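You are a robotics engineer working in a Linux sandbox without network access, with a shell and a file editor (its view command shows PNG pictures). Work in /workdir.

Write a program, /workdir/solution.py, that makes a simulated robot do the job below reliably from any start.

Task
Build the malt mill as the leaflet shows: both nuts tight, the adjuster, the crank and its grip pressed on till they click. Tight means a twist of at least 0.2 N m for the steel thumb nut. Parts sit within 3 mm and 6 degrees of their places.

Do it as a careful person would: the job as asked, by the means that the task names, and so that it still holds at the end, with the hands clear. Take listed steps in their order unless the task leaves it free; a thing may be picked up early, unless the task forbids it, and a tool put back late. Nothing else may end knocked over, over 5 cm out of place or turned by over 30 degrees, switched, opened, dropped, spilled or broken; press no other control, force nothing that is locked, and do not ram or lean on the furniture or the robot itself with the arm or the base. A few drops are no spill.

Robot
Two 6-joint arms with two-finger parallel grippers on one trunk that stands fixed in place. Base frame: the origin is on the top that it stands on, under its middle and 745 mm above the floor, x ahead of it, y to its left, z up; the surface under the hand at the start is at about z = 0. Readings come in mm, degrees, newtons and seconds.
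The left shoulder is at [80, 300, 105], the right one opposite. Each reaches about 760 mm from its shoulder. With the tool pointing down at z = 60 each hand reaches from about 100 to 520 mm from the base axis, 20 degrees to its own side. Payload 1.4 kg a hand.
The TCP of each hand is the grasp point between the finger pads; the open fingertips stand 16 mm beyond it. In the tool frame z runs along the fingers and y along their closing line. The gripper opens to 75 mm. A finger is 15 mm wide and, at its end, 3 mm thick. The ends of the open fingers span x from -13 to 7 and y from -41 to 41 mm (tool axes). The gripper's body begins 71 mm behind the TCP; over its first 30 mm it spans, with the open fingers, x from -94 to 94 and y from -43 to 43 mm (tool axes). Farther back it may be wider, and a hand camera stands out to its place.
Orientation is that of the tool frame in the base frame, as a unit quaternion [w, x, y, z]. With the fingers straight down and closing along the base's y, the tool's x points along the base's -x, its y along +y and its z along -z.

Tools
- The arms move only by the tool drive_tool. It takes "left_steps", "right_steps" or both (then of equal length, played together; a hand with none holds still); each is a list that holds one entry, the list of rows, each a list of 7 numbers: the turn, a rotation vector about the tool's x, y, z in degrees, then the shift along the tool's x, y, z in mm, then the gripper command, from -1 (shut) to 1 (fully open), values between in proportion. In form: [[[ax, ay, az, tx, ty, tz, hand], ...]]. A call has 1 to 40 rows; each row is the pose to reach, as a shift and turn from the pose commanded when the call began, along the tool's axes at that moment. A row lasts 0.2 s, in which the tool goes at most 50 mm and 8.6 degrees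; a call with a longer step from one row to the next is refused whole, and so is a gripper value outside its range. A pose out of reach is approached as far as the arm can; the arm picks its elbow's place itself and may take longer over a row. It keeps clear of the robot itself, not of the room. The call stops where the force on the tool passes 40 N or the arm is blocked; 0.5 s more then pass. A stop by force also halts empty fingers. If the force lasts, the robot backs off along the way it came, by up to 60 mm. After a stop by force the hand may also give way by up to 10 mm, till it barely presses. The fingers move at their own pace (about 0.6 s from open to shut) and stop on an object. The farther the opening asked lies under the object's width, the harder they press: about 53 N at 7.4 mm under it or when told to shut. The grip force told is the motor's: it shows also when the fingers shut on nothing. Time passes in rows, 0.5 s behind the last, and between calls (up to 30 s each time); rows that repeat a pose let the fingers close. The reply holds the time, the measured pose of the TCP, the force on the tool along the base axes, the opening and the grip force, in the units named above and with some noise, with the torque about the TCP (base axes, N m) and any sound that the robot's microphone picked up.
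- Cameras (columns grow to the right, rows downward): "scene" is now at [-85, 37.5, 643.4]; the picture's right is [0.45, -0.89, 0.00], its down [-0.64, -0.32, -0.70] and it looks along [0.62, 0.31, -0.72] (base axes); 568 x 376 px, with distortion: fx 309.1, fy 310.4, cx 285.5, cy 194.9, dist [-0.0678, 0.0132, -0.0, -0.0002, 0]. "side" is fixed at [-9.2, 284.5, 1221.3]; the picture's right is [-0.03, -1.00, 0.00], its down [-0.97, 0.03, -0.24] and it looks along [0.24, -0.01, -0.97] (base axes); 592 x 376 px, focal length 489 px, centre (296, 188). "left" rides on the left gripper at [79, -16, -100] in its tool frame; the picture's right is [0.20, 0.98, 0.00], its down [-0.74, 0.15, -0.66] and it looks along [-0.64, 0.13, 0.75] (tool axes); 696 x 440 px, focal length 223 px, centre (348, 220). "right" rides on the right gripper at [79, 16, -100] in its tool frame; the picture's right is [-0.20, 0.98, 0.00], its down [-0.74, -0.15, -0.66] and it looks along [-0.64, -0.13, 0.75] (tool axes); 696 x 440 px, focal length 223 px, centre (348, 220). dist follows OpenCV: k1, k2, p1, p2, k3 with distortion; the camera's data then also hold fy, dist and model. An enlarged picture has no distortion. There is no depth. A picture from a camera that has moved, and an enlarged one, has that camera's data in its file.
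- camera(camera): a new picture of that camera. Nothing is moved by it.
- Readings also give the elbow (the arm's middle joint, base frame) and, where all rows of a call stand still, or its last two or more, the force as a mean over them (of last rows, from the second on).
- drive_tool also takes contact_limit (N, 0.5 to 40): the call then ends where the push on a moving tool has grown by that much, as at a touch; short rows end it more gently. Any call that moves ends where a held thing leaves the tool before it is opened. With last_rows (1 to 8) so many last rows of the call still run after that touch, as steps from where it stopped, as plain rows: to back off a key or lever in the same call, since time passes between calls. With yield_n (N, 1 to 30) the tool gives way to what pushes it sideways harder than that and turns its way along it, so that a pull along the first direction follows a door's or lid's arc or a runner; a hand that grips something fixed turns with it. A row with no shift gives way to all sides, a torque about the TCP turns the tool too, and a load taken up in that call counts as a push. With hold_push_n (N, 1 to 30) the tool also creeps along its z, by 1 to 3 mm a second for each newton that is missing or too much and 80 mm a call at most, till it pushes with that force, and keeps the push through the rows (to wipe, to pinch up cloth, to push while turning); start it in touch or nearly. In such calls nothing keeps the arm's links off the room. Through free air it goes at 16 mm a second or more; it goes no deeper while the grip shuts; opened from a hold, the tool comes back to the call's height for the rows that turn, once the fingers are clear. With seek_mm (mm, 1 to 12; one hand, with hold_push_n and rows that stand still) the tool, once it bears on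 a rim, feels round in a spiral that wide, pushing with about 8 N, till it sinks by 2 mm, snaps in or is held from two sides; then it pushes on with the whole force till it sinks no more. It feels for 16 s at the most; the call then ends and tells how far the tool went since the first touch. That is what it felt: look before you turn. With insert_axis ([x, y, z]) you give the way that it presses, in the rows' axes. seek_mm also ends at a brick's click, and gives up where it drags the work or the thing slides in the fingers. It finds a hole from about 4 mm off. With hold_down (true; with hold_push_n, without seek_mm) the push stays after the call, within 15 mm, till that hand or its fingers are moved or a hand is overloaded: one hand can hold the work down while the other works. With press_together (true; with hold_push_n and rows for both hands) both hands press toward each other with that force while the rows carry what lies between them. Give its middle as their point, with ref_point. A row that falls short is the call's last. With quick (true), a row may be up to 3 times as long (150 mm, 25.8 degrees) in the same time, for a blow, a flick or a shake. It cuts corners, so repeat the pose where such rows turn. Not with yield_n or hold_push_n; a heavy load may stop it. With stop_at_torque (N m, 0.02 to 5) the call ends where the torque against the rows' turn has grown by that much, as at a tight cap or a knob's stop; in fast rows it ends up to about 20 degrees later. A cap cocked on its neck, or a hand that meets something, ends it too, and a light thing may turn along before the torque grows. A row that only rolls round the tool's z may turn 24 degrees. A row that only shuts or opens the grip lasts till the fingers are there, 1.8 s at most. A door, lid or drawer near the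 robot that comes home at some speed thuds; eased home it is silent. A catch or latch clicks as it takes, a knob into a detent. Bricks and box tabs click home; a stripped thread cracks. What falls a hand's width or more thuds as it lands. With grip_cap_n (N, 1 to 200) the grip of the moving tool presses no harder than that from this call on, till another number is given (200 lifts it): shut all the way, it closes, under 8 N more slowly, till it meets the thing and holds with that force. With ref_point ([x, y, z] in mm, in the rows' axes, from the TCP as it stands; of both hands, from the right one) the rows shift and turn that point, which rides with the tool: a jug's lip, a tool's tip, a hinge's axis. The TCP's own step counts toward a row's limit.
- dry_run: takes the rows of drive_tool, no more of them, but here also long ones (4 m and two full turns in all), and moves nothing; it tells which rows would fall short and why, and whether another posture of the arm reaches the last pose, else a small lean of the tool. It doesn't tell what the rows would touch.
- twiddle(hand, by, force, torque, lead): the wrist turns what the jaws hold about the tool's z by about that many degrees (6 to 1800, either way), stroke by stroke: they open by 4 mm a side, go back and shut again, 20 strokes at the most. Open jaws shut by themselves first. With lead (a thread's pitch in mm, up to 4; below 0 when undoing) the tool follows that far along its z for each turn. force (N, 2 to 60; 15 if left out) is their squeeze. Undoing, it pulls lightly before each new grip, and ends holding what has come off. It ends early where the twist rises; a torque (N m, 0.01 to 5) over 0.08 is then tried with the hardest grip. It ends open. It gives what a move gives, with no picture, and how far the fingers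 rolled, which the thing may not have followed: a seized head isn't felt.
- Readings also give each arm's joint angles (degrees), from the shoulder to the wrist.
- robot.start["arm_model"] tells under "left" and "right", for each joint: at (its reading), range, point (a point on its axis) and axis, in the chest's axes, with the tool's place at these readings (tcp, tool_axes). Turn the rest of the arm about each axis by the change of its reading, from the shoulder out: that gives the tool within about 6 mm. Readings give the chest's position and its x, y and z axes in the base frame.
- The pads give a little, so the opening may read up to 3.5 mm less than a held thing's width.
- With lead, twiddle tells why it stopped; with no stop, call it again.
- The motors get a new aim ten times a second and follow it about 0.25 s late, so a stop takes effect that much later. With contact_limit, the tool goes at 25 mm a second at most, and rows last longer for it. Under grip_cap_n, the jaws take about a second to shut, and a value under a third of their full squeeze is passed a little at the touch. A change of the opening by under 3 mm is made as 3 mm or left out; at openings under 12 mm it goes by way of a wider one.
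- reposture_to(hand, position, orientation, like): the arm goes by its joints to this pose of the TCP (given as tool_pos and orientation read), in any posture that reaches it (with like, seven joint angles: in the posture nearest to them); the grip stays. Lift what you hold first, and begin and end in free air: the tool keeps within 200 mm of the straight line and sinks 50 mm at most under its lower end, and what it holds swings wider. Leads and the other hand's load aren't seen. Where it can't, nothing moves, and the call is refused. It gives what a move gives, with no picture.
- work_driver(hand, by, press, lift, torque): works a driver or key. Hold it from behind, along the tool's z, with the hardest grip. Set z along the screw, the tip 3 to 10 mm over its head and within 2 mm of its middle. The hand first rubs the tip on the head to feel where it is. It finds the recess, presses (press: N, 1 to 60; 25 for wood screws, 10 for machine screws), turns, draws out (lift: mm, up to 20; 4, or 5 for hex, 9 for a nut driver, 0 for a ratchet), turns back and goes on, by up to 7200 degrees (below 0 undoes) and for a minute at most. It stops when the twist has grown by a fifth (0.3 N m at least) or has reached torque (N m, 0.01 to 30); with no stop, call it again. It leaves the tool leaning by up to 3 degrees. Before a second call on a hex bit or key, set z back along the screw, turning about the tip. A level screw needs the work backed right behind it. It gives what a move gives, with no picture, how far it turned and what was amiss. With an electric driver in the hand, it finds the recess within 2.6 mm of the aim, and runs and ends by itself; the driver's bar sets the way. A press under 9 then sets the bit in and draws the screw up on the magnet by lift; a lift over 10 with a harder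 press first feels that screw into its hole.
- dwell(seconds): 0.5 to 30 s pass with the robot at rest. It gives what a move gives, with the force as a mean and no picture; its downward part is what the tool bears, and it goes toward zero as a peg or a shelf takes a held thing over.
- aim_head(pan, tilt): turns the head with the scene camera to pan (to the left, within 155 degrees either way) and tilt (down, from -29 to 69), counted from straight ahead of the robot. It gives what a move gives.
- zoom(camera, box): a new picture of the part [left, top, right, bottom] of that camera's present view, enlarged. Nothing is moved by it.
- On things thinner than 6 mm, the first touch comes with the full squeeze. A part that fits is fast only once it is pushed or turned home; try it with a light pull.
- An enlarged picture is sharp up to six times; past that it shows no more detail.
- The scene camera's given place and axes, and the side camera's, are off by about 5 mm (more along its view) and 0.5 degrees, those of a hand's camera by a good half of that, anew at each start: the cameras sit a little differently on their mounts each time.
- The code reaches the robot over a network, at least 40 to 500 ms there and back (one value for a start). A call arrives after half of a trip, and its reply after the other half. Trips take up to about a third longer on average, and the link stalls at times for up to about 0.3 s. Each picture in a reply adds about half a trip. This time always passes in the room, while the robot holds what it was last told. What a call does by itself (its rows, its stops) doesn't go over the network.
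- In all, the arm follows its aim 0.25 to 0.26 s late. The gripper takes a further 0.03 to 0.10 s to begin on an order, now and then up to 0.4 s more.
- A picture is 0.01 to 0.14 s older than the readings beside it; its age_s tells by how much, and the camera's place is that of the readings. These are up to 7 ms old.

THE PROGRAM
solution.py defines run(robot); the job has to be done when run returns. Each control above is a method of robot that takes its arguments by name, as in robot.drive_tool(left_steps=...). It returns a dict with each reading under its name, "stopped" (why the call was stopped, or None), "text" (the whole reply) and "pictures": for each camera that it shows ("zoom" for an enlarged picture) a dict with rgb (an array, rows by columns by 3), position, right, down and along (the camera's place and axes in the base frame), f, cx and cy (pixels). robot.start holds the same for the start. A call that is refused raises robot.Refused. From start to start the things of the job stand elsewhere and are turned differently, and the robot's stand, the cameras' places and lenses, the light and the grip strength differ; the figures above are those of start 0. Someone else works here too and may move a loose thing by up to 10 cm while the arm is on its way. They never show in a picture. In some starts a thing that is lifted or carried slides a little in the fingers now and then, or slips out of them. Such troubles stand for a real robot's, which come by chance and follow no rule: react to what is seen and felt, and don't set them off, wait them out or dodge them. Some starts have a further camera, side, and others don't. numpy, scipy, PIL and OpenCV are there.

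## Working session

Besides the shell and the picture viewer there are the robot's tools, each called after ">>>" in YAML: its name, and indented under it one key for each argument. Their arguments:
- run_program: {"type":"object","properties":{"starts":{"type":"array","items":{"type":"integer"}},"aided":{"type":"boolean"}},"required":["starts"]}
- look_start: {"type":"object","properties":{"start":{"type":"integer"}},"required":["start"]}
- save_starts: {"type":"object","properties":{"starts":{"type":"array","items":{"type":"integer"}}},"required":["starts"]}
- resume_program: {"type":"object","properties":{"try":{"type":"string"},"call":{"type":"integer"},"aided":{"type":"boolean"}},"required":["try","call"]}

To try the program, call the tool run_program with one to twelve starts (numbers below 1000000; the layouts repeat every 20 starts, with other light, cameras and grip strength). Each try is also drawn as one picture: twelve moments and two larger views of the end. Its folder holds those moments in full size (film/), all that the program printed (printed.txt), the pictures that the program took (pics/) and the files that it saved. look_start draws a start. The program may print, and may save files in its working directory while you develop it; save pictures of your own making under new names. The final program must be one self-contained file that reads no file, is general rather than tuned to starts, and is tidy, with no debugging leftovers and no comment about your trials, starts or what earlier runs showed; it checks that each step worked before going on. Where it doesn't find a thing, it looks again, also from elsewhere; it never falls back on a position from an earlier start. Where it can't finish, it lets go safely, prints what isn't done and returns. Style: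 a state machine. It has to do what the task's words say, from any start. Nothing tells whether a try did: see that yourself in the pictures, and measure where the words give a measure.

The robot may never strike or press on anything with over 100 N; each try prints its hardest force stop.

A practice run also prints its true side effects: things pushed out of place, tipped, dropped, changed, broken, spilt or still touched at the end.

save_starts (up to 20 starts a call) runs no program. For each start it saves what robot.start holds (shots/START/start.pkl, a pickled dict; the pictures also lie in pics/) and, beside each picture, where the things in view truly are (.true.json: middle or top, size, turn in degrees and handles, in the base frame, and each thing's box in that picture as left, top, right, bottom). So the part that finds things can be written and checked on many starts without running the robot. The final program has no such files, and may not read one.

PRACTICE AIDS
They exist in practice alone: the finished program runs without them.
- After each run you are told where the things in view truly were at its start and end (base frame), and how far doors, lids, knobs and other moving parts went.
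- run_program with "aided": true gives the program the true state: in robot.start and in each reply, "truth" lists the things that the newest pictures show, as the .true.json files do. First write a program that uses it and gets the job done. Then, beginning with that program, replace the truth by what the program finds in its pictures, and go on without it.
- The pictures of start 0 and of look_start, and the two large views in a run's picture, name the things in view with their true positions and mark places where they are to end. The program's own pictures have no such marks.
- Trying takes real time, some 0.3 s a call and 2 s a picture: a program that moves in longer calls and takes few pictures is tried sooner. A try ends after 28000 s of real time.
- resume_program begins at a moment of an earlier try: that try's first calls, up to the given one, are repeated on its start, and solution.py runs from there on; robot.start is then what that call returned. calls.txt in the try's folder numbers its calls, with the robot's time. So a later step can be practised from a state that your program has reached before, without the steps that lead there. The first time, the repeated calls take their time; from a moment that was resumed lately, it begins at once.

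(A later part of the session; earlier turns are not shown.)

View /tmp/a.png

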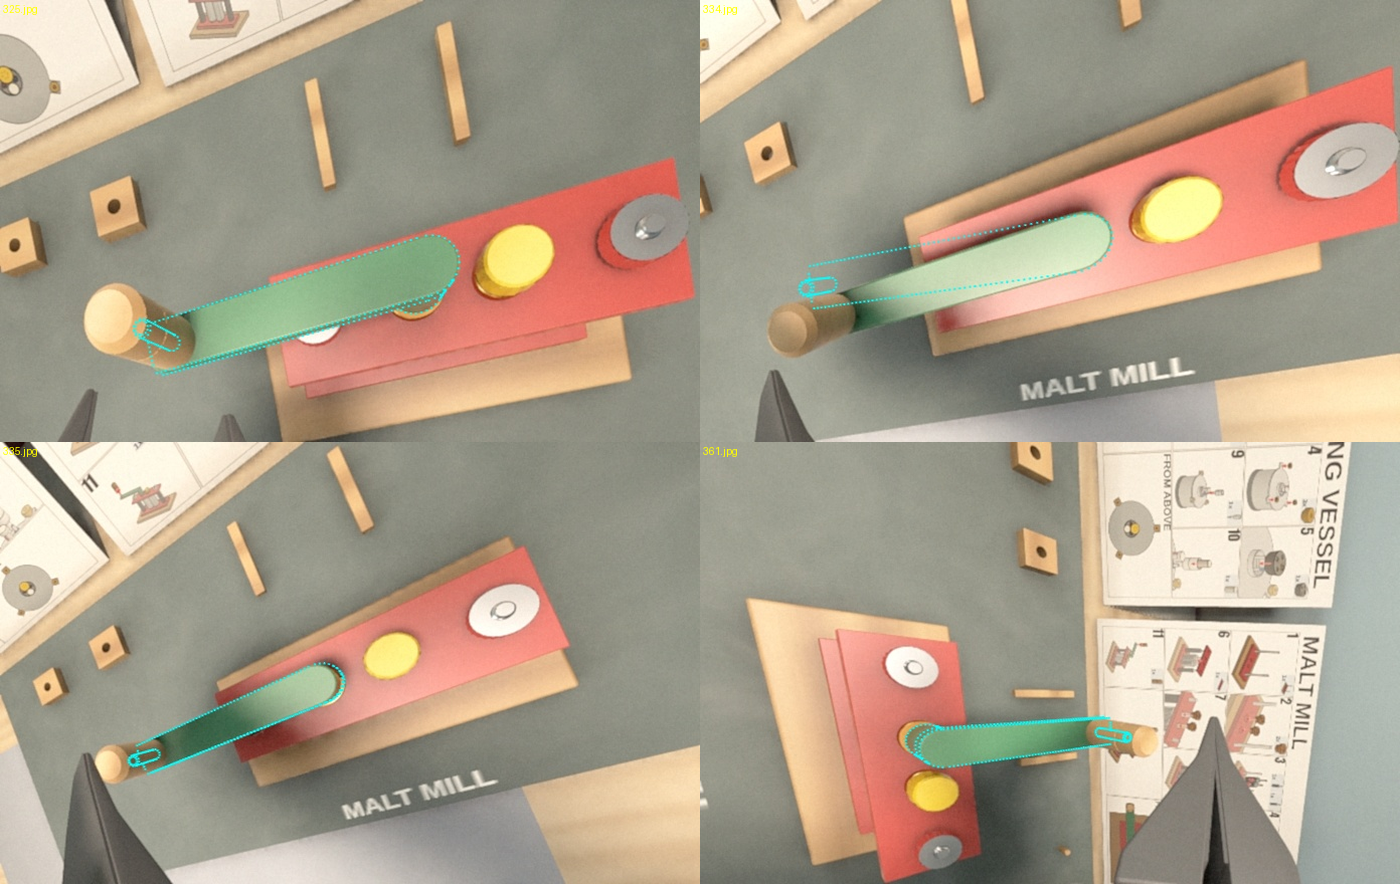

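```bash
cd /workdir; wc -l src/*.py; ls runs | tail -30
```

```text
    24 src/a_head.py
   181 src/b_kin.py
    59 src/c_calib.py
   136 src/d_shapes.py
   243 src/e_vision.py
   236 src/f_parts.py
   154 src/g_room.py
   135 src/h_arm.py
    65 src/i_eye.py
   292 src/j_find.py
   218 src/k_plan.py
   508 src/l_hand.py
   359 src/m_builder.py
  2610 total
028_start211
028_start214
028_start215
028_start216
028_start219
029_start211
030_start301
030_start302
030_start304
030_start305
030_start306
030_start307
030_start308
030_start312
031_start405
031_start408
031_start411
031_start412
031_start414
031_start415
031_start416
031_start417
032_start425
032_start428
032_start431
032_start432
032_start434
032_start435
032_start436
032_start437
```

```bash
cd /workdir; cat src/a_head.py src/h_arm.py src/g_room.py
```

```text
"""Builds the malt mill as its leaflet shows, with the left arm and the camera on its hand.

Lengths are in mm, angles in degrees and forces in N. Poses are 4x4 matrices; the table's top is z = 0.
"""
import copy
import itertools
from collections import Counter
from contextlib import suppress
from dataclasses import dataclass, field, replace
from enum import Enum, auto
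from functools import cache, cached_property

import cv2
import numpy as np
from scipy import fft, ndimage
from scipy.optimize import least_squares
from scipy.sparse.csgraph import dijkstra
from scipy.spatial.transform import Rotation

UP = np.array([0.0, 0.0, 1.0])


class Trouble(Exception):
    """A move that cannot be planned, or that did not go as planned."""


# ---------------------------------------------------------------- moving the arm

OPEN, SHUT = 75.0, 0.0


class Arm:
    """Drives the left arm by its true joint angles, making up for its give under a load."""

    def __init__(self, robot, room):
        self.robot, self.room, self.reply = robot, room, robot.start
        self.aim = self.reading = read_joints(robot.start)
        self.bias, self.ways = np.zeros(6), np.zeros(6)
        self.jaws, self.load, self.clicks = OPEN, Load(), 0
        self.target = self.joints

    @property
    def stance(self):
        return Stance(self.reading - BACKLASH * self.ways, sum(joint_torques(self.reading, self.load)))

    @property
    def joints(self):
        return self.room.calibration.joints(self.stance)

    @property
    def tool(self):
        return self.room.calibration.tool(self.joints)

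    @property
    def width(self):
        return self.reply["left_grip_width"]

    @property
    def push(self):
        """The upward force on the tool."""
        return self.reply["left_wrist_force"][2]

    @property
    def twist(self):
        """The torque on the tool about the upright through the TCP."""
        return self.reply["left_wrist_torque"][2]

    def call(self, control, **arguments):
        try:
            return getattr(self.robot, control)(**arguments)
        except self.robot.Refused as refusal:
            raise Trouble(f"the robot refuses: {refusal}") from refusal

    def move(self, control, **arguments):
        self.reply = self.call(control, **arguments)
        self.reading = read_joints(self.reply)
        self.clicks += any(sound in self.reply["text"] for sound in ("click", "snap"))

    def reset(self):
        """Gives the robot a known aim at the place where the arm stands."""
        self.aim = np.clip(self.reading - MOTOR_GIVE * joint_torques(self.reading, self.load)[1],
                           JOINT_MIN + 1, JOINT_MAX - 1)
        tool = forward(self.aim)
        orientation = np.roll(Rotation.from_matrix(tool[:3, :3]).as_quat(), 1)
        self.move("reposture_to", hand="left", position=tool[:3, 3].tolist(), orientation=orientation.tolist())
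        self.target, self.bias = self.joints, np.zeros(6)

    def send(self, commands, jaws, quick):
        """Plays motor commands, one or more rows for each."""
        rows, last = [], self.aim
        for command, opening in zip(np.clip(commands, JOINT_MIN + 0.3, JOINT_MAX - 0.3), jaws):
            step = to_twist(inverse(forward(last)) @ forward(command))
            count = int(max(length(step[:3]) / (24 if quick else 7.5), length(step[3:]) / 45)) + 1
            rows += [(joints, opening) for joints in np.linspace(last, command, count + 1)[1:]]
            last = command
        for first in range(0, len(rows), 40):
            back = inverse(forward(self.aim))
            steps = [[*to_twist(back @ forward(joints)).tolist(), 2 * float(opening) / OPEN - 1]
                     for joints, opening in rows[first:first + 40]]
            self.move("drive_tool", left_steps=[steps], quick=quick)
            self.aim, self.jaws = rows[first + len(steps) - 1]
            if self.reply["stopped"]:
                self.aim, self.target = self.reading, self.joints
                raise Trouble(self.reply["stopped"])

    def play(self, path, load=None, jaws=None, quick=False):
        """Goes through the postures, one for each row, while the load changes evenly to the given one."""
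        path, load = np.atleast_2d(path), load or self.load
        if np.isnan(path).any():
            raise Trouble("out of reach")
        for step in np.diff(path, axis=0, prepend=[self.target]):
            self.ways = np.clip(self.ways + 5 * step, -1, 1)
        share = np.linspace(0, 1, len(path) + 1)[1:, None]
        commands = ((1 - share) * self.room.calibration.command(path, self.load)
                    + share * self.room.calibration.command(path, load))
        self.target, self.load = path[-1], load
        self.send(commands + self.bias, np.broadcast_to(self.jaws if jaws is None else jaws, len(path)), quick)

    def glide(self, path, clearance, fastest=45.0, **changes):
        """Follows a fine chain of postures, the slower the less room there is and the nearer its ends are."""
        steps = length(np.diff(landmarks(path), axis=0)).max(1) + 1e-6
        done = np.cumsum(steps) - steps / 2
        pace = np.minimum(4 + 0.8 * np.maximum(clearance, 0)[1:], 3 + 0.6 * np.minimum(done, steps.sum() - done))
        time = np.r_[0, np.cumsum(steps / np.minimum(pace, fastest))]
        times = np.r_[np.linspace(0, time[-1], int(time[-1]) + 2)[1:], time[-1]]
        self.play(np.stack([np.interp(times, time, angles) for angles in path.T], 1), **changes)

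    def travel(self, goal, jaws=None):
        """Goes to a posture by a way that is clear of all things."""
        self.bias = np.zeros(6)
        self.glide(*self.room.route(self.target, goal, max(self.width, jaws or 0)), jaws=jaws)

    def line(self, tool, count):
        """The postures along the straight line from the present target to a pose of the tool."""
        start = self.room.calibration.tool(self.target)
        twist = offset_from(tool, start)
        path = self.room.calibration.solve(np.array([nudge(start, twist * share) for share in np.linspace(0, 1, count)]))
        if np.isnan(path).any():
            raise Trouble("out of reach")
        return path

    def slide(self, tool, fastest=12.0, **changes):
        """Goes straight to a pose of the tool."""
        self.glide(self.line(tool, 20), np.full(20, FAR), fastest, **changes)

    def lag(self, point=(0, 0, 0)):
        """How far a point of the tool lies off its target."""
        return apply(self.tool - self.room.calibration.tool(self.target), point)

    def settle(self, point=(0, 0, 0)):
        """Works off what is left between the target and the place that a point of the tool has got to."""
        for _ in range(3):
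            if length(self.lag(point)) < 1.1:
                break
            self.bias += 0.6 * (self.target - self.joints)
            self.play([self.target] * 2)

    def set_jaws(self, opening, load=None):
        self.play([self.target] * 3, load, opening)


# ---------------------------------------------------------------- keeping clear of things

def finger_balls():
    """Balls (x, y, z, radius) that fill a finger whose inner face is y = 0."""
    balls = []
    for z in (14.5, 10, 5, -1, -8, -16, -25, -35, -47, -60):
        radius = np.interp(-z, [-14.5, 0, 20, 35, 50], [1.5, 2.8, 5, 8, 13])
        back = np.interp(-z, [-16, 0, 20, 35, 60], [-6, -18, -32, -55, -95]) + radius
        count = int((7.5 - radius - back) / max(4.5, 1.5 * radius)) + 2
        balls += [(x, radius, z, radius) for x in np.linspace(back, 7.5 - radius, count)]
    return np.array(balls)


FINGER_BALLS = finger_balls()
HAND_BALLS = np.array(
    [(x, y, -81, 13) for x in np.linspace(-86, -2, 6) for y in np.linspace(-34, 34, 5)]
    + [(-44, 0, -105, 35), (-44, 0, -130, 35), (-86, 0, -103, 24), (-44, 0, -166, 46), (87, -17, -110, 22)]
    + [(*point, 12) for point in np.linspace((-5, -2, -127), (70, -15, -109), 6)])
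WRIST_BALLS = np.array([(50, 0, -74, 36), (73, 0, -74, 38), (45, 0, -30, 36)])
FOREARM_BALLS = np.array([(245, 0, 60, 50), (195, 0, 60, 40), (145, 0, 60, 40), (95, 0, 60, 40), (0, 0, 0, 55)])
COLUMN = Shape().lathe([(38, -105), (38, 0)]).box((0, 0, -102), (72, 200, 6))
UPPER_LINK = Shape().box((0, UPPER_ARM / 2, 0), (54, UPPER_ARM, 76))  # its z is the axis of the shoulder
UPPER_LINK.lathe([(33, -46), (33, 46)]).lathe([(40, -46), (40, 46)], (0, UPPER_ARM))
FAR = 40.0


def balls_around(shape):
    """Balls (x, y, z, radius) that roughly fill a shape."""
    balls = []
    for solid in shape.solids:
        radius = max(solid.half[0] if solid.is_round else solid.half.min(), 4)
        spans = np.maximum(solid.half - radius / 2, 0) * [not solid.is_round, not solid.is_round, 1]
        offsets = np.stack(grid(*[np.linspace(-span, span, int(2 * span / max(radius, 12)) + 1 + (span > 4))
                                  if span > 4 else [0] for span in spans]), 1)
        balls += [(*point, 1.15 * radius) for point in solid.centre + offsets]
    return np.array(balls)


class Room:
    """The things that the arm and what it holds must keep clear of."""

    def __init__(self):
        self.calibration, self.things, self.held = Calibration(), [], None
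        self.random = np.random.default_rng(0)
        self.dislike = np.zeros((3, 3))  # weighs the tool's axes at random, so that a failed plan is not made again

    def without(self, part):
        return [thing for thing in self.things if thing is not part]

    def balls(self, joints, opening, held):
        """The centres of the balls around the hand, its load and the forearm in each posture, and their radii."""
        shoulder, elbow, knuckle, _, tool = [self.calibration.foot @ frame for frame in link_frames(joints)]
        finger = FINGER_BALLS + [0, opening / 2, 0, 0]
        hand = [finger, finger * [1, -1, 1, 1], HAND_BALLS]
        if held:
            load = balls_around(held.kind.shape)
            hand.append(np.c_[apply(held.frame, load[:, :3]), load[:, 3]])
        hand = np.concatenate(hand)
        links = (tool, hand), (knuckle, WRIST_BALLS), (elbow, FOREARM_BALLS)
        centres = np.concatenate([apply(frame, balls[:, :3]) for frame, balls in links], 1)
        return centres, np.concatenate([balls[:, 3] for _, balls in links]), shoulder

    def gaps(self, joints, opening, held=None, things=None):
        """The least gap to the table, to the arm itself and to each thing, for each posture."""
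        centres, radii, shoulder = self.balls(joints, opening, held)
        hand, hand_radii = centres[:, :-len(FOREARM_BALLS)], radii[:-len(FOREARM_BALLS)]
        gaps = [(centres[..., 2] - radii).min(1)]
        for shape, local in ((COLUMN, hand - ARM_FOOT), (UPPER_LINK, apply(inverse(shoulder @ turn(0, 90)), hand))):
            gaps.append((shape.distance(local) - hand_radii).min(1))
        lowest, highest = (centres - radii[:, None]).min(1) - FAR, (centres + radii[:, None]).max(1) + FAR
        for thing in self.things if things is None else things:
            corners, gap = thing.corners(), np.full(len(joints), FAR)
            near = np.all((lowest < corners.max(0)) & (highest > corners.min(0)), 1)
            if near.any():
                gap[near] = (thing.kind.shape.distance(apply(inverse(thing.frame), centres[near])) - radii).min(1)
            gaps.append(gap)
        return np.minimum(np.stack(gaps, 1), FAR)

    def clearance(self, joints, opening):
        return self.gaps(joints, opening, self.held).min(1)

    def way_out(self, tool, opening):
        """The postures along the best straight way from a tight pose of the tool into free space."""
        ways = [UP] + list(unit(apply(spins(45), [1, 0, 1]))) + list(unit(apply(spins(45), [1, 0, 0.2])))
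        if not self.held:
            ways = [backing_way(tool), -tool[:3, 2]] + [unit(way - tool[:3, 1] * (way @ tool[:3, 1])) for way in ways]
        options, steps = [], np.arange(0, 121, 4.0)
        for rank, way in enumerate(ways):
            path = self.calibration.solve(shift(np.outer(steps, way)) @ tool)
            path = path[:max(np.argmin(np.r_[joint_room(path - self.calibration.errors[0]), -1] > 0), 1)]
            gaps = self.gaps(path, opening, self.held)
            closer = np.cumsum(np.maximum(np.minimum(gaps[0], 3) - gaps, 0).sum(1))
            costs = 5 * closer + 2 * np.maximum(14 - gaps.min(1), 0) + 0.1 * np.abs(steps[:len(path)] - 32) + min(rank, 2)
            options.append((costs.min(), path[:costs.argmin() + 1]))
        path = min(options, key=lambda option: option[0])[1]
        return np.concatenate([path[:1], path])

    def route(self, start, goal, opening):
        """A fine chain of postures from start to goal, and the clearance along it."""
        nodes, legs = np.array([start, goal]), {}
        ends = self.clearance(nodes, opening)

        def tightest(a, b):
            if (a, b) not in legs:
                path = np.linspace(nodes[a], nodes[b], int(spans[a, b] / 9) + 2)
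                gaps = self.clearance(path, opening)
                excused = (ends - 1 + 0.15 * length(landmarks(path)[:, None] - marks[None, :2]).max(-1)).min(1)
                legs[a, b] = path, gaps, gaps[gaps < excused].min(initial=FAR)
            return legs[a, b][2]

        for attempt, margin in enumerate((10, 10, 9, 7, 6, 5, 4, 4)):
            marks = landmarks(nodes)
            spans = length(marks[:, None] - marks[None]).max(-1) + 25
            for _ in range(100):
                costs = spans * (1 + spans / 300 * (attempt > 1))
                for (a, b), (_, _, gap) in legs.items():
                    costs[a, b] = np.inf if gap < margin else spans[a, b]
                before = dijkstra(costs, indices=0, return_predecessors=True)[1]
                if before[1] < 0:
                    break
                chain = [1]
                while chain[0]:
                    chain.insert(0, before[chain[0]])
                pairs = list(zip(chain, chain[1:]))
                if all(tightest(a, b) >= margin for a, b in pairs):
                    return [np.concatenate([legs[pair][index] for pair in pairs]) for index in (0, 1)]
            nodes = np.concatenate([nodes, self.waypoints(start, goal, opening, 1 + attempt / 2)] + [
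                self.climb(end, opening) for end, gap in zip(nodes, ends) if attempt % 2 and gap < 25])
        raise Trouble("no free way for the arm")

    def waypoints(self, start, goal, opening, width):
        """Free postures above and around the straight way."""
        share = np.clip(self.random.uniform(-0.6, 1.6, (60, 1)), 0, 1)
        raised = self.random.uniform(0, 1, (60, 1)) * [0, -22, -14, 8, 0, 0] * width ** 0.5
        joints = start + share * (goal - start) + raised + self.random.normal(0, 1, (60, 6)) * [3, 3, 4, 8, 6, 8] * width
        joints = np.clip(joints, WORK_MIN + 5, WORK_MAX - 5)
        return joints[self.clearance(joints, opening) > 15][:16]

    def climb(self, joints, opening):
        """Postures that lead from a tight one up into free space."""
        chain = [joints]
        for _ in range(15):
            steps = self.random.normal([0, -0.7, -0.5, 0.3, 0, 0], [0.5, 1, 1, 1.5, 1.5, 1.5], (40, 6))
            tries = np.clip(chain[-1] + steps, WORK_MIN + 4, WORK_MAX - 4)
            worth = np.minimum(self.clearance(tries, opening), 25) + 0.3 * forward(tries)[:, 2, 3]
            chain.append(tries[worth.argmax()])
        return chain[3::3]


def landmarks(joints):
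    """Points that tell how far the hand moves between postures."""
    return apply(forward(joints), [[0, 0, 40], [87, -17, -110], [-95, 0, -80], [-44, 0, -200]])
```

```bash
cd /workdir; cat src/k_plan.py src/i_eye.py
```

```text
# ---------------------------------------------------------------- choosing grasps

FINGER_FACE = np.array([[1, 0, 6.5], [0, 1, 16], [-0.85, 0.53, 13.9], [0, -1, 14]])  # a x + b z <= c
LIFT = 25.0
PAD_POINTS = np.array([[0, 0, 13], [-0.5, 0, 10], [-1.5, 0, 6], [-3, 0, 0]])


@dataclass
class Grasp:
    frame: np.ndarray  # the tool in the part's frame
    width: float
    flaw: float


@cache
def grasps_of(kind):
    """The grasps that hold a part, each with a figure for how poorly."""
    grasps = []
    for band in kind.bands:
        heights = np.linspace(band.low + 2, band.high - 2, int(np.sqrt(band.high - band.low)) + 2)
        height, tilt, point, side = grid(heights, np.arange(-180, 180, 10), range(len(PAD_POINTS)),
                                         [0] if kind.is_round else [0, 180])
        frames = turn(2, side) @ shift(np.outer(height, UP)) @ turn(1, 180 + tilt) @ shift(-PAD_POINTS[point])
        along = np.arange(band.low + 0.25, band.high, 0.5)
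        touch = np.all(apply(inverse(frames), np.outer(along, UP))[..., ::2] @ FINGER_FACE[:, :2].T < FINGER_FACE[:, 2], -1)
        chord = touch.sum(1) / 2 + 0.1
        lever = length(apply(band.frame, np.outer(touch @ along / (2 * chord), UP)) - kind.centre)
        wrench = kind.weight * lever / chord / 3
        flaws = 25 / chord + wrench + 0.15 * np.maximum(PAD_POINTS[point, 2] - 6, 0)
        frames, finger = band.frame @ frames, FINGER_BALLS + [0, band.width / 2 + 0.5, 0, 0]
        balls = np.concatenate([finger, finger * [1, -1, 1, 1], HAND_BALLS + [0, 0, 0, 3], [[*CAMERA_MOUNT[:3, 3], 32]]])
        free = np.all(kind.shape.distance(apply(frames, balls[:, :3])) > balls[:, 3], 1)
        grasps += [Grasp(frames[i], band.width, flaws[i]) for i in np.flatnonzero(free & (chord > 4.5) & (wrench < 7))]
    return grasps


@dataclass(eq=False)
class Spot:
    """Where a part is taken or left: poses that are all as good, its way up from there, and how hard it is pressed.

    So that the wrist reaches that high, the part may lean about an axis: a little on the spot, more higher up.
    """
    frames: np.ndarray
    rise: float
    push: float = 0.0
    leans: tuple = (0, 0)
    axis: np.ndarray = field(default_factory=UP.copy)

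    def lift(self, height):
        """The move that takes the part this far up its way."""
        origin, lean = self.frames[0, :3, 3], np.interp(height, (20, 31), self.leans)
        return from_twist(np.r_[lean * self.axis, origin + height * UP]) @ shift(-origin)


def alike(thing, step=12):
    """The poses in which a part is the same as in its own."""
    kind, frames = thing.kind, thing.frame[None]
    if kind.reversible:
        frames = np.concatenate([frames, frames @ shift(kind.centre) @ turn(0, 180) @ shift(np.negative(kind.centre))])
    turns = spins(step if kind.is_round else 180 if kind is PLATE else 360)
    return (frames[:, None] @ turns).reshape(-1, 4, 4)


def backing_way(tools):
    """The way in which open fingers leave a part: between upwards and backwards, but not sideways."""
    across = tools[..., :3, 1]
    return unit(unit(UP - across * across[..., 2:]) - tools[..., :3, 2])


def strain(calibration, tools, push=0.0):
    """The posture for each pose of the tool, and how awkward it is; infinite where the joints do not get there."""
    joints = calibration.solve(tools)
    room = joint_room(joints - calibration.errors[0])
    if push:
        room[room > 0] = np.minimum(room[room > 0], joint_room(calibration.command(joints[room > 0], Load(push * UP))))
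    return joints, np.where(room > 2, 12 / np.maximum(room, 2), np.inf)


def hardships(room, spot, grasps, others, slack):
    """For each grasp, how hard it is at its best on the spot, and the part's pose for that."""
    upright = spot.frames[None] @ np.array([grasp.frame for grasp in grasps])[:, None]
    tools = spot.lift(0) @ upright
    stages = [tools, shift(25 * backing_way(tools)) @ tools]
    stages += [spot.lift(height) @ upright for height in np.linspace(spot.rise, 20, max(round(spot.rise / 18), 1))]
    postures, costs = zip(*[strain(room.calibration, stage, spot.push * (stage is tools)) for stage in stages])
    costs, widths = np.max(costs, 0), np.array([grasp.width for grasp in grasps])
    costs[apply(tools, HAND_BALLS[::4, :3])[..., 2].min(-1) < 12] = np.inf
    worst = np.zeros(costs.shape)
    for joints in postures:
        for width in set(widths):
            rows, columns = np.nonzero(np.isfinite(costs + worst) & (widths == width)[:, None])
            for first in range(0, len(rows), 500):
                some = rows[first:first + 500], columns[first:first + 500]
                gaps = room.gaps(joints[some], width + 2 * slack, things=others).min(1)
                worst[some] = np.maximum(worst[some], np.where(gaps > 0.8, 10 / (np.abs(gaps) + 1), np.inf))
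    if spot.push > 15:  # a hard push wants the fingers on the part's axis, and the camera looking down at its seat
        costs += 0.3 * length(np.array([grasp.frame[:2, 3] for grasp in grasps]))[:, None]
        costs += 20 * np.maximum(tools[..., 2, :3] @ DEEP + 0.1, 0)
    costs += worst + np.maximum(np.sum(tools[..., :3, :3] * room.dislike, (-1, -2)), 0)
    return costs.min(1), spot.frames[costs.argmin(1)]


@dataclass
class Plan:
    """How a part is moved: the grasp, how wide the fingers open, its poses before and after, and its way up."""
    cost: float
    grasp: Grasp
    opening: float
    source: np.ndarray
    target: np.ndarray
    spot: Spot
    rise: float = LIFT


def free_place(room, bench, part):
    """The place on the mat with most room around it, well within the arm's reach."""
    x, y = grid(np.arange(-100, 81, 20), np.arange(-300, 301, 20))
    places = apply(bench.frame, np.c_[x, y, np.full(len(x), MAT_TOP)])
    spaces = [thing.distance(places + 5 * UP) for thing in room.things if thing not in (part, bench)]
    spaces += [length(places - apply(bench.frame, fixture)) - 30 for fixture in (*STANDS, CRANK_REST, (100, 0, MAT_TOP))]
    worth = np.minimum(np.min(spaces, 0), 130) - 0.3 * np.abs(length((places - ARM_FOOT)[:, :2]) - 330)
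    return places[worth.argmax()]


def stages_of(room, bench, part):
    """The spots on the mat where a part may be put down."""
    place, kind = free_place(room, bench, part), part.kind
    return [Spot(alike(Thing(kind, shift(place + UP) @ turn(2, yaw) @ kind.resting(turns)), 90), LIFT)
            for turns in kind.stages for yaw in range(0, 360, 30)]


def anywhere(room, bench, part):
    """All spots on the mat as one."""
    return Spot(np.concatenate([spot.frames for spot in stages_of(room, bench, part)]), LIFT)


def anyhow(room, bench, part):
    """Spots over the mat for a part that keeps its present lean, from touching it to a little above."""
    low = shift([*-part.middle()[:2], -part.skin()[:, 2].min()]) @ part.frame
    return [Spot(shift(free_place(room, bench, part) + height * UP) @ spins(15) @ low, LIFT) for height in (1, 12, 24)]


def plan_move(room, bench, part, goal, rise=LIFT):
    """The first move on a part's easiest way to its goal, which may lead over the mat to grasp it anew, or None."""
    kind, others = part.kind, room.without(part)
    grasps, plans = grasps_of(kind), []
    flaws = np.array([grasp.flaw for grasp in grasps])
    spots = [Spot(alike(part), rise), goal] + stages_of(room, bench, part)
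    for slack in (5, 2.5):
        table = []
        for count in (2, len(spots)):
            table += [hardships(room, spot, grasps, others, slack) for spot in spots[len(table):count]]
            costs = np.array([cost for cost, _ in table])
            moves = costs[:, None] + costs[None] + flaws + 10 / slack
            totals, before = dijkstra(moves.min(-1) + 5 + 2 * kind.weight, indices=1, return_predecessors=True)
            if np.isfinite(totals[0]):
                best, after = moves[0, before[0]].argmin(), before[0]
                plans.append(Plan(totals[0], grasps[best], grasps[best].width + 2 * slack, table[0][1][best],
                                  table[after][1][best], spots[after], rise))
                if totals[0] - 2 * kind.weight < (25 if count == 2 else 55):
                    return plans[-1]
    return min(plans, key=lambda plan: plan.cost, default=None)


def plan_hold(room, part, push):
    """How a part is best held where it is, to press on it."""
    spot, grasps = Spot(alike(part), 5, push), grasps_of(part.kind)
    costs, frames = hardships(room, spot, grasps, room.without(part), 5)
    best = np.argmin(costs + [grasp.flaw for grasp in grasps])
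    if not np.isfinite(costs[best]):
        raise Trouble(f"no way to hold the {part.kind.name}")
    return Plan(costs[best], grasps[best], grasps[best].width + 10, frames[best], frames[best], spot)


def goals_of(step, frame):
    """The spots where the hand may leave the part of a step, whose seat is at the frame; the best first."""
    seat = Thing(step.kind, frame @ shift(step.drop * UP))
    across = unit(np.cross(seat.middle() - ARM_FOOT, UP))
    return [Spot(alike(seat), step.entry - step.drop + 5, step.push, leans, across) for leans in step.leans]


STROKE_OPENING, FINGERTIP = 33.0, np.array([0, 0, 16.0])


def plan_strokes(room, nut, seat):
    """The grasp with which a nut can be turned farthest on its way to its seat, and the first and last angle of that."""
    others, options = room.without(nut), []
    turns = turn(2, np.arange(0, -360, -5))
    for grasp in grasps_of(NUT):
        if grasp.frame[2, 2] < -0.5 and grasp.flaw < 4:
            free = np.ones(len(turns), bool)
            for height in (0, 8):
                joints, costs = strain(room.calibration, seat @ shift(height * UP) @ turns @ grasp.frame)
                free &= costs < 3
                if free.any():
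                    free[free] = room.gaps(joints[free], STROKE_OPENING, things=others).min(1) > 3
            reaches = [np.argmin(np.roll(free, -first)) for first in range(len(free))]
            first, reach = -5.0 * np.argmax(reaches), 5.0 * (max(reaches) - 1)
            options.append((reach - 15 * grasp.flaw + room.random.normal(0, 3), grasp, first, first - reach))
    _, grasp, first, last = max(options, key=lambda option: option[0])
    if first - last < 30:
        raise Trouble("no room to turn the nut")
    return grasp, first, last


def plan_poke(room, points):
    """The pose of the tool in which the shut fingertips press best from above on one of the points."""
    point, yaw, tilt = grid(range(len(points)), np.arange(0, 360, 10), np.arange(-60, 61, 5))
    tools = shift(points[point]) @ turn(2, yaw) @ turn(1, 180 + tilt) @ shift(-FINGERTIP)
    joints, costs = strain(room.calibration, shift(15 * UP) @ tools)
    costs += strain(room.calibration, tools, CLICK_PUSH)[1] + 0.05 * np.abs(tilt)
    usable = np.flatnonzero(np.isfinite(costs))
    gaps = room.gaps(joints[usable], SHUT).min(1)
    if not np.any(gaps > 1):
        raise Trouble("no way to press on the part")
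    return tools[usable[np.argmin(costs[usable] + 30 / np.maximum(gaps, 0.1))]]


# ---------------------------------------------------------------- taking pictures

def take_view(arm, points):
    """An enlarged picture of the hand's camera that takes in the points, taken when the arm has come to rest."""
    calibration = arm.room.calibration
    local = apply(inverse(arm.tool @ calibration.mount), points)
    pixels = np.clip(local[:, :2] / np.maximum(local[:, 2:], 20) * FOCAL + PICTURE / 2, 0, PICTURE)
    half = PICTURE / 2 * np.clip((np.ptp(pixels, axis=0) / PICTURE).max(), 1 / 6, 1)
    middle = np.clip((pixels.min(0) + pixels.max(0)) / 2, half, PICTURE - half)
    box = np.round(np.r_[middle - half, middle + half]).astype(int).tolist()
    for attempt in range(3):
        if attempt:
            arm.move("dwell", seconds=0.5)
        picture = arm.call("zoom", camera="left", box=box)["pictures"]["zoom"]
        axes = Rotation.from_matrix(np.c_[picture["right"], picture["down"], picture["along"]]).as_matrix()
        tool = pose(axes @ CAMERA_MOUNT[:3, :3].T, arm.reply["left_tool_pos"])
        open("still.txt", "a").write("%.2f " % length(offset_from(tool, read_tool(arm.reply))))  # dev
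        if length(offset_from(tool, read_tool(arm.reply))) < 0.3:
            break
    arm.reading = backward(tool)
    return View(picture, arm.stance, arm.width).place(calibration)


def share_in_view(calibration, tools, points, opening):
    """The share of the points that the camera has in its picture, past the gripper, in each pose of the tool."""
    in_tool = apply(inverse(tools), points)
    local = apply(inverse(calibration.mount), in_tool)
    inside = np.all(np.abs(local[..., :2]) * FOCAL < local[..., 2:] * (PICTURE / 2 - 6), -1)
    hidden = gripper_hides(in_tool.reshape(-1, 3), calibration.mount[:3, 3], opening).reshape(inside.shape)
    return (inside & ~hidden).mean(1)


def viewpoints(room, points, distances, tilts, opening, above=0.0):
    """Free postures above a height in which the camera sees the points, and the way from them to the camera in each."""
    def draw(low, high):
        return room.random.uniform(low, high, 8000)

    sight = (shift(points.mean(0)) @ turn(2, draw(0, 360)) @ turn(1, draw(*tilts))
             @ shift(np.outer(draw(*distances), UP)) @ turn(0, 180) @ turn(2, draw(0, 360)))
    tools = sight @ turn(0, draw(-32, 15)) @ turn(1, draw(-42, 42)) @ inverse(room.calibration.mount)
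    joints = room.calibration.solve(tools)
    usable = np.flatnonzero(joint_room(joints) > 7)
    if len(usable):
        seen = share_in_view(room.calibration, tools[usable], points, opening)
        usable = usable[seen >= min(np.quantile(seen, 0.7), 0.95)][:300]
        centres, radii, _ = room.balls(joints[usable], opening, room.held)
        usable = usable[(room.clearance(joints[usable], opening) > 15) & ((centres[..., 2] - radii).min(1) > above)]
    return joints[usable], -sight[usable, :3, 2]


def patch(middle, reach):
    """Points that cover a level disc around the middle."""
    return middle + np.concatenate([apply(spins(30), [reach, 0, 0]), apply(spins(60), [reach / 2, 0, 0])])


def effort(joints, start):
    """How far the hand has to go from the start to each posture."""
    return length(landmarks(joints) - landmarks(start)).max(-1) + 0.5 * np.abs(joints - start).max(-1)


def around(point, reach):
    """The corners of a cube around the point."""
    return point + reach * np.stack(grid(*[(-1, 1)] * 3), 1)
```

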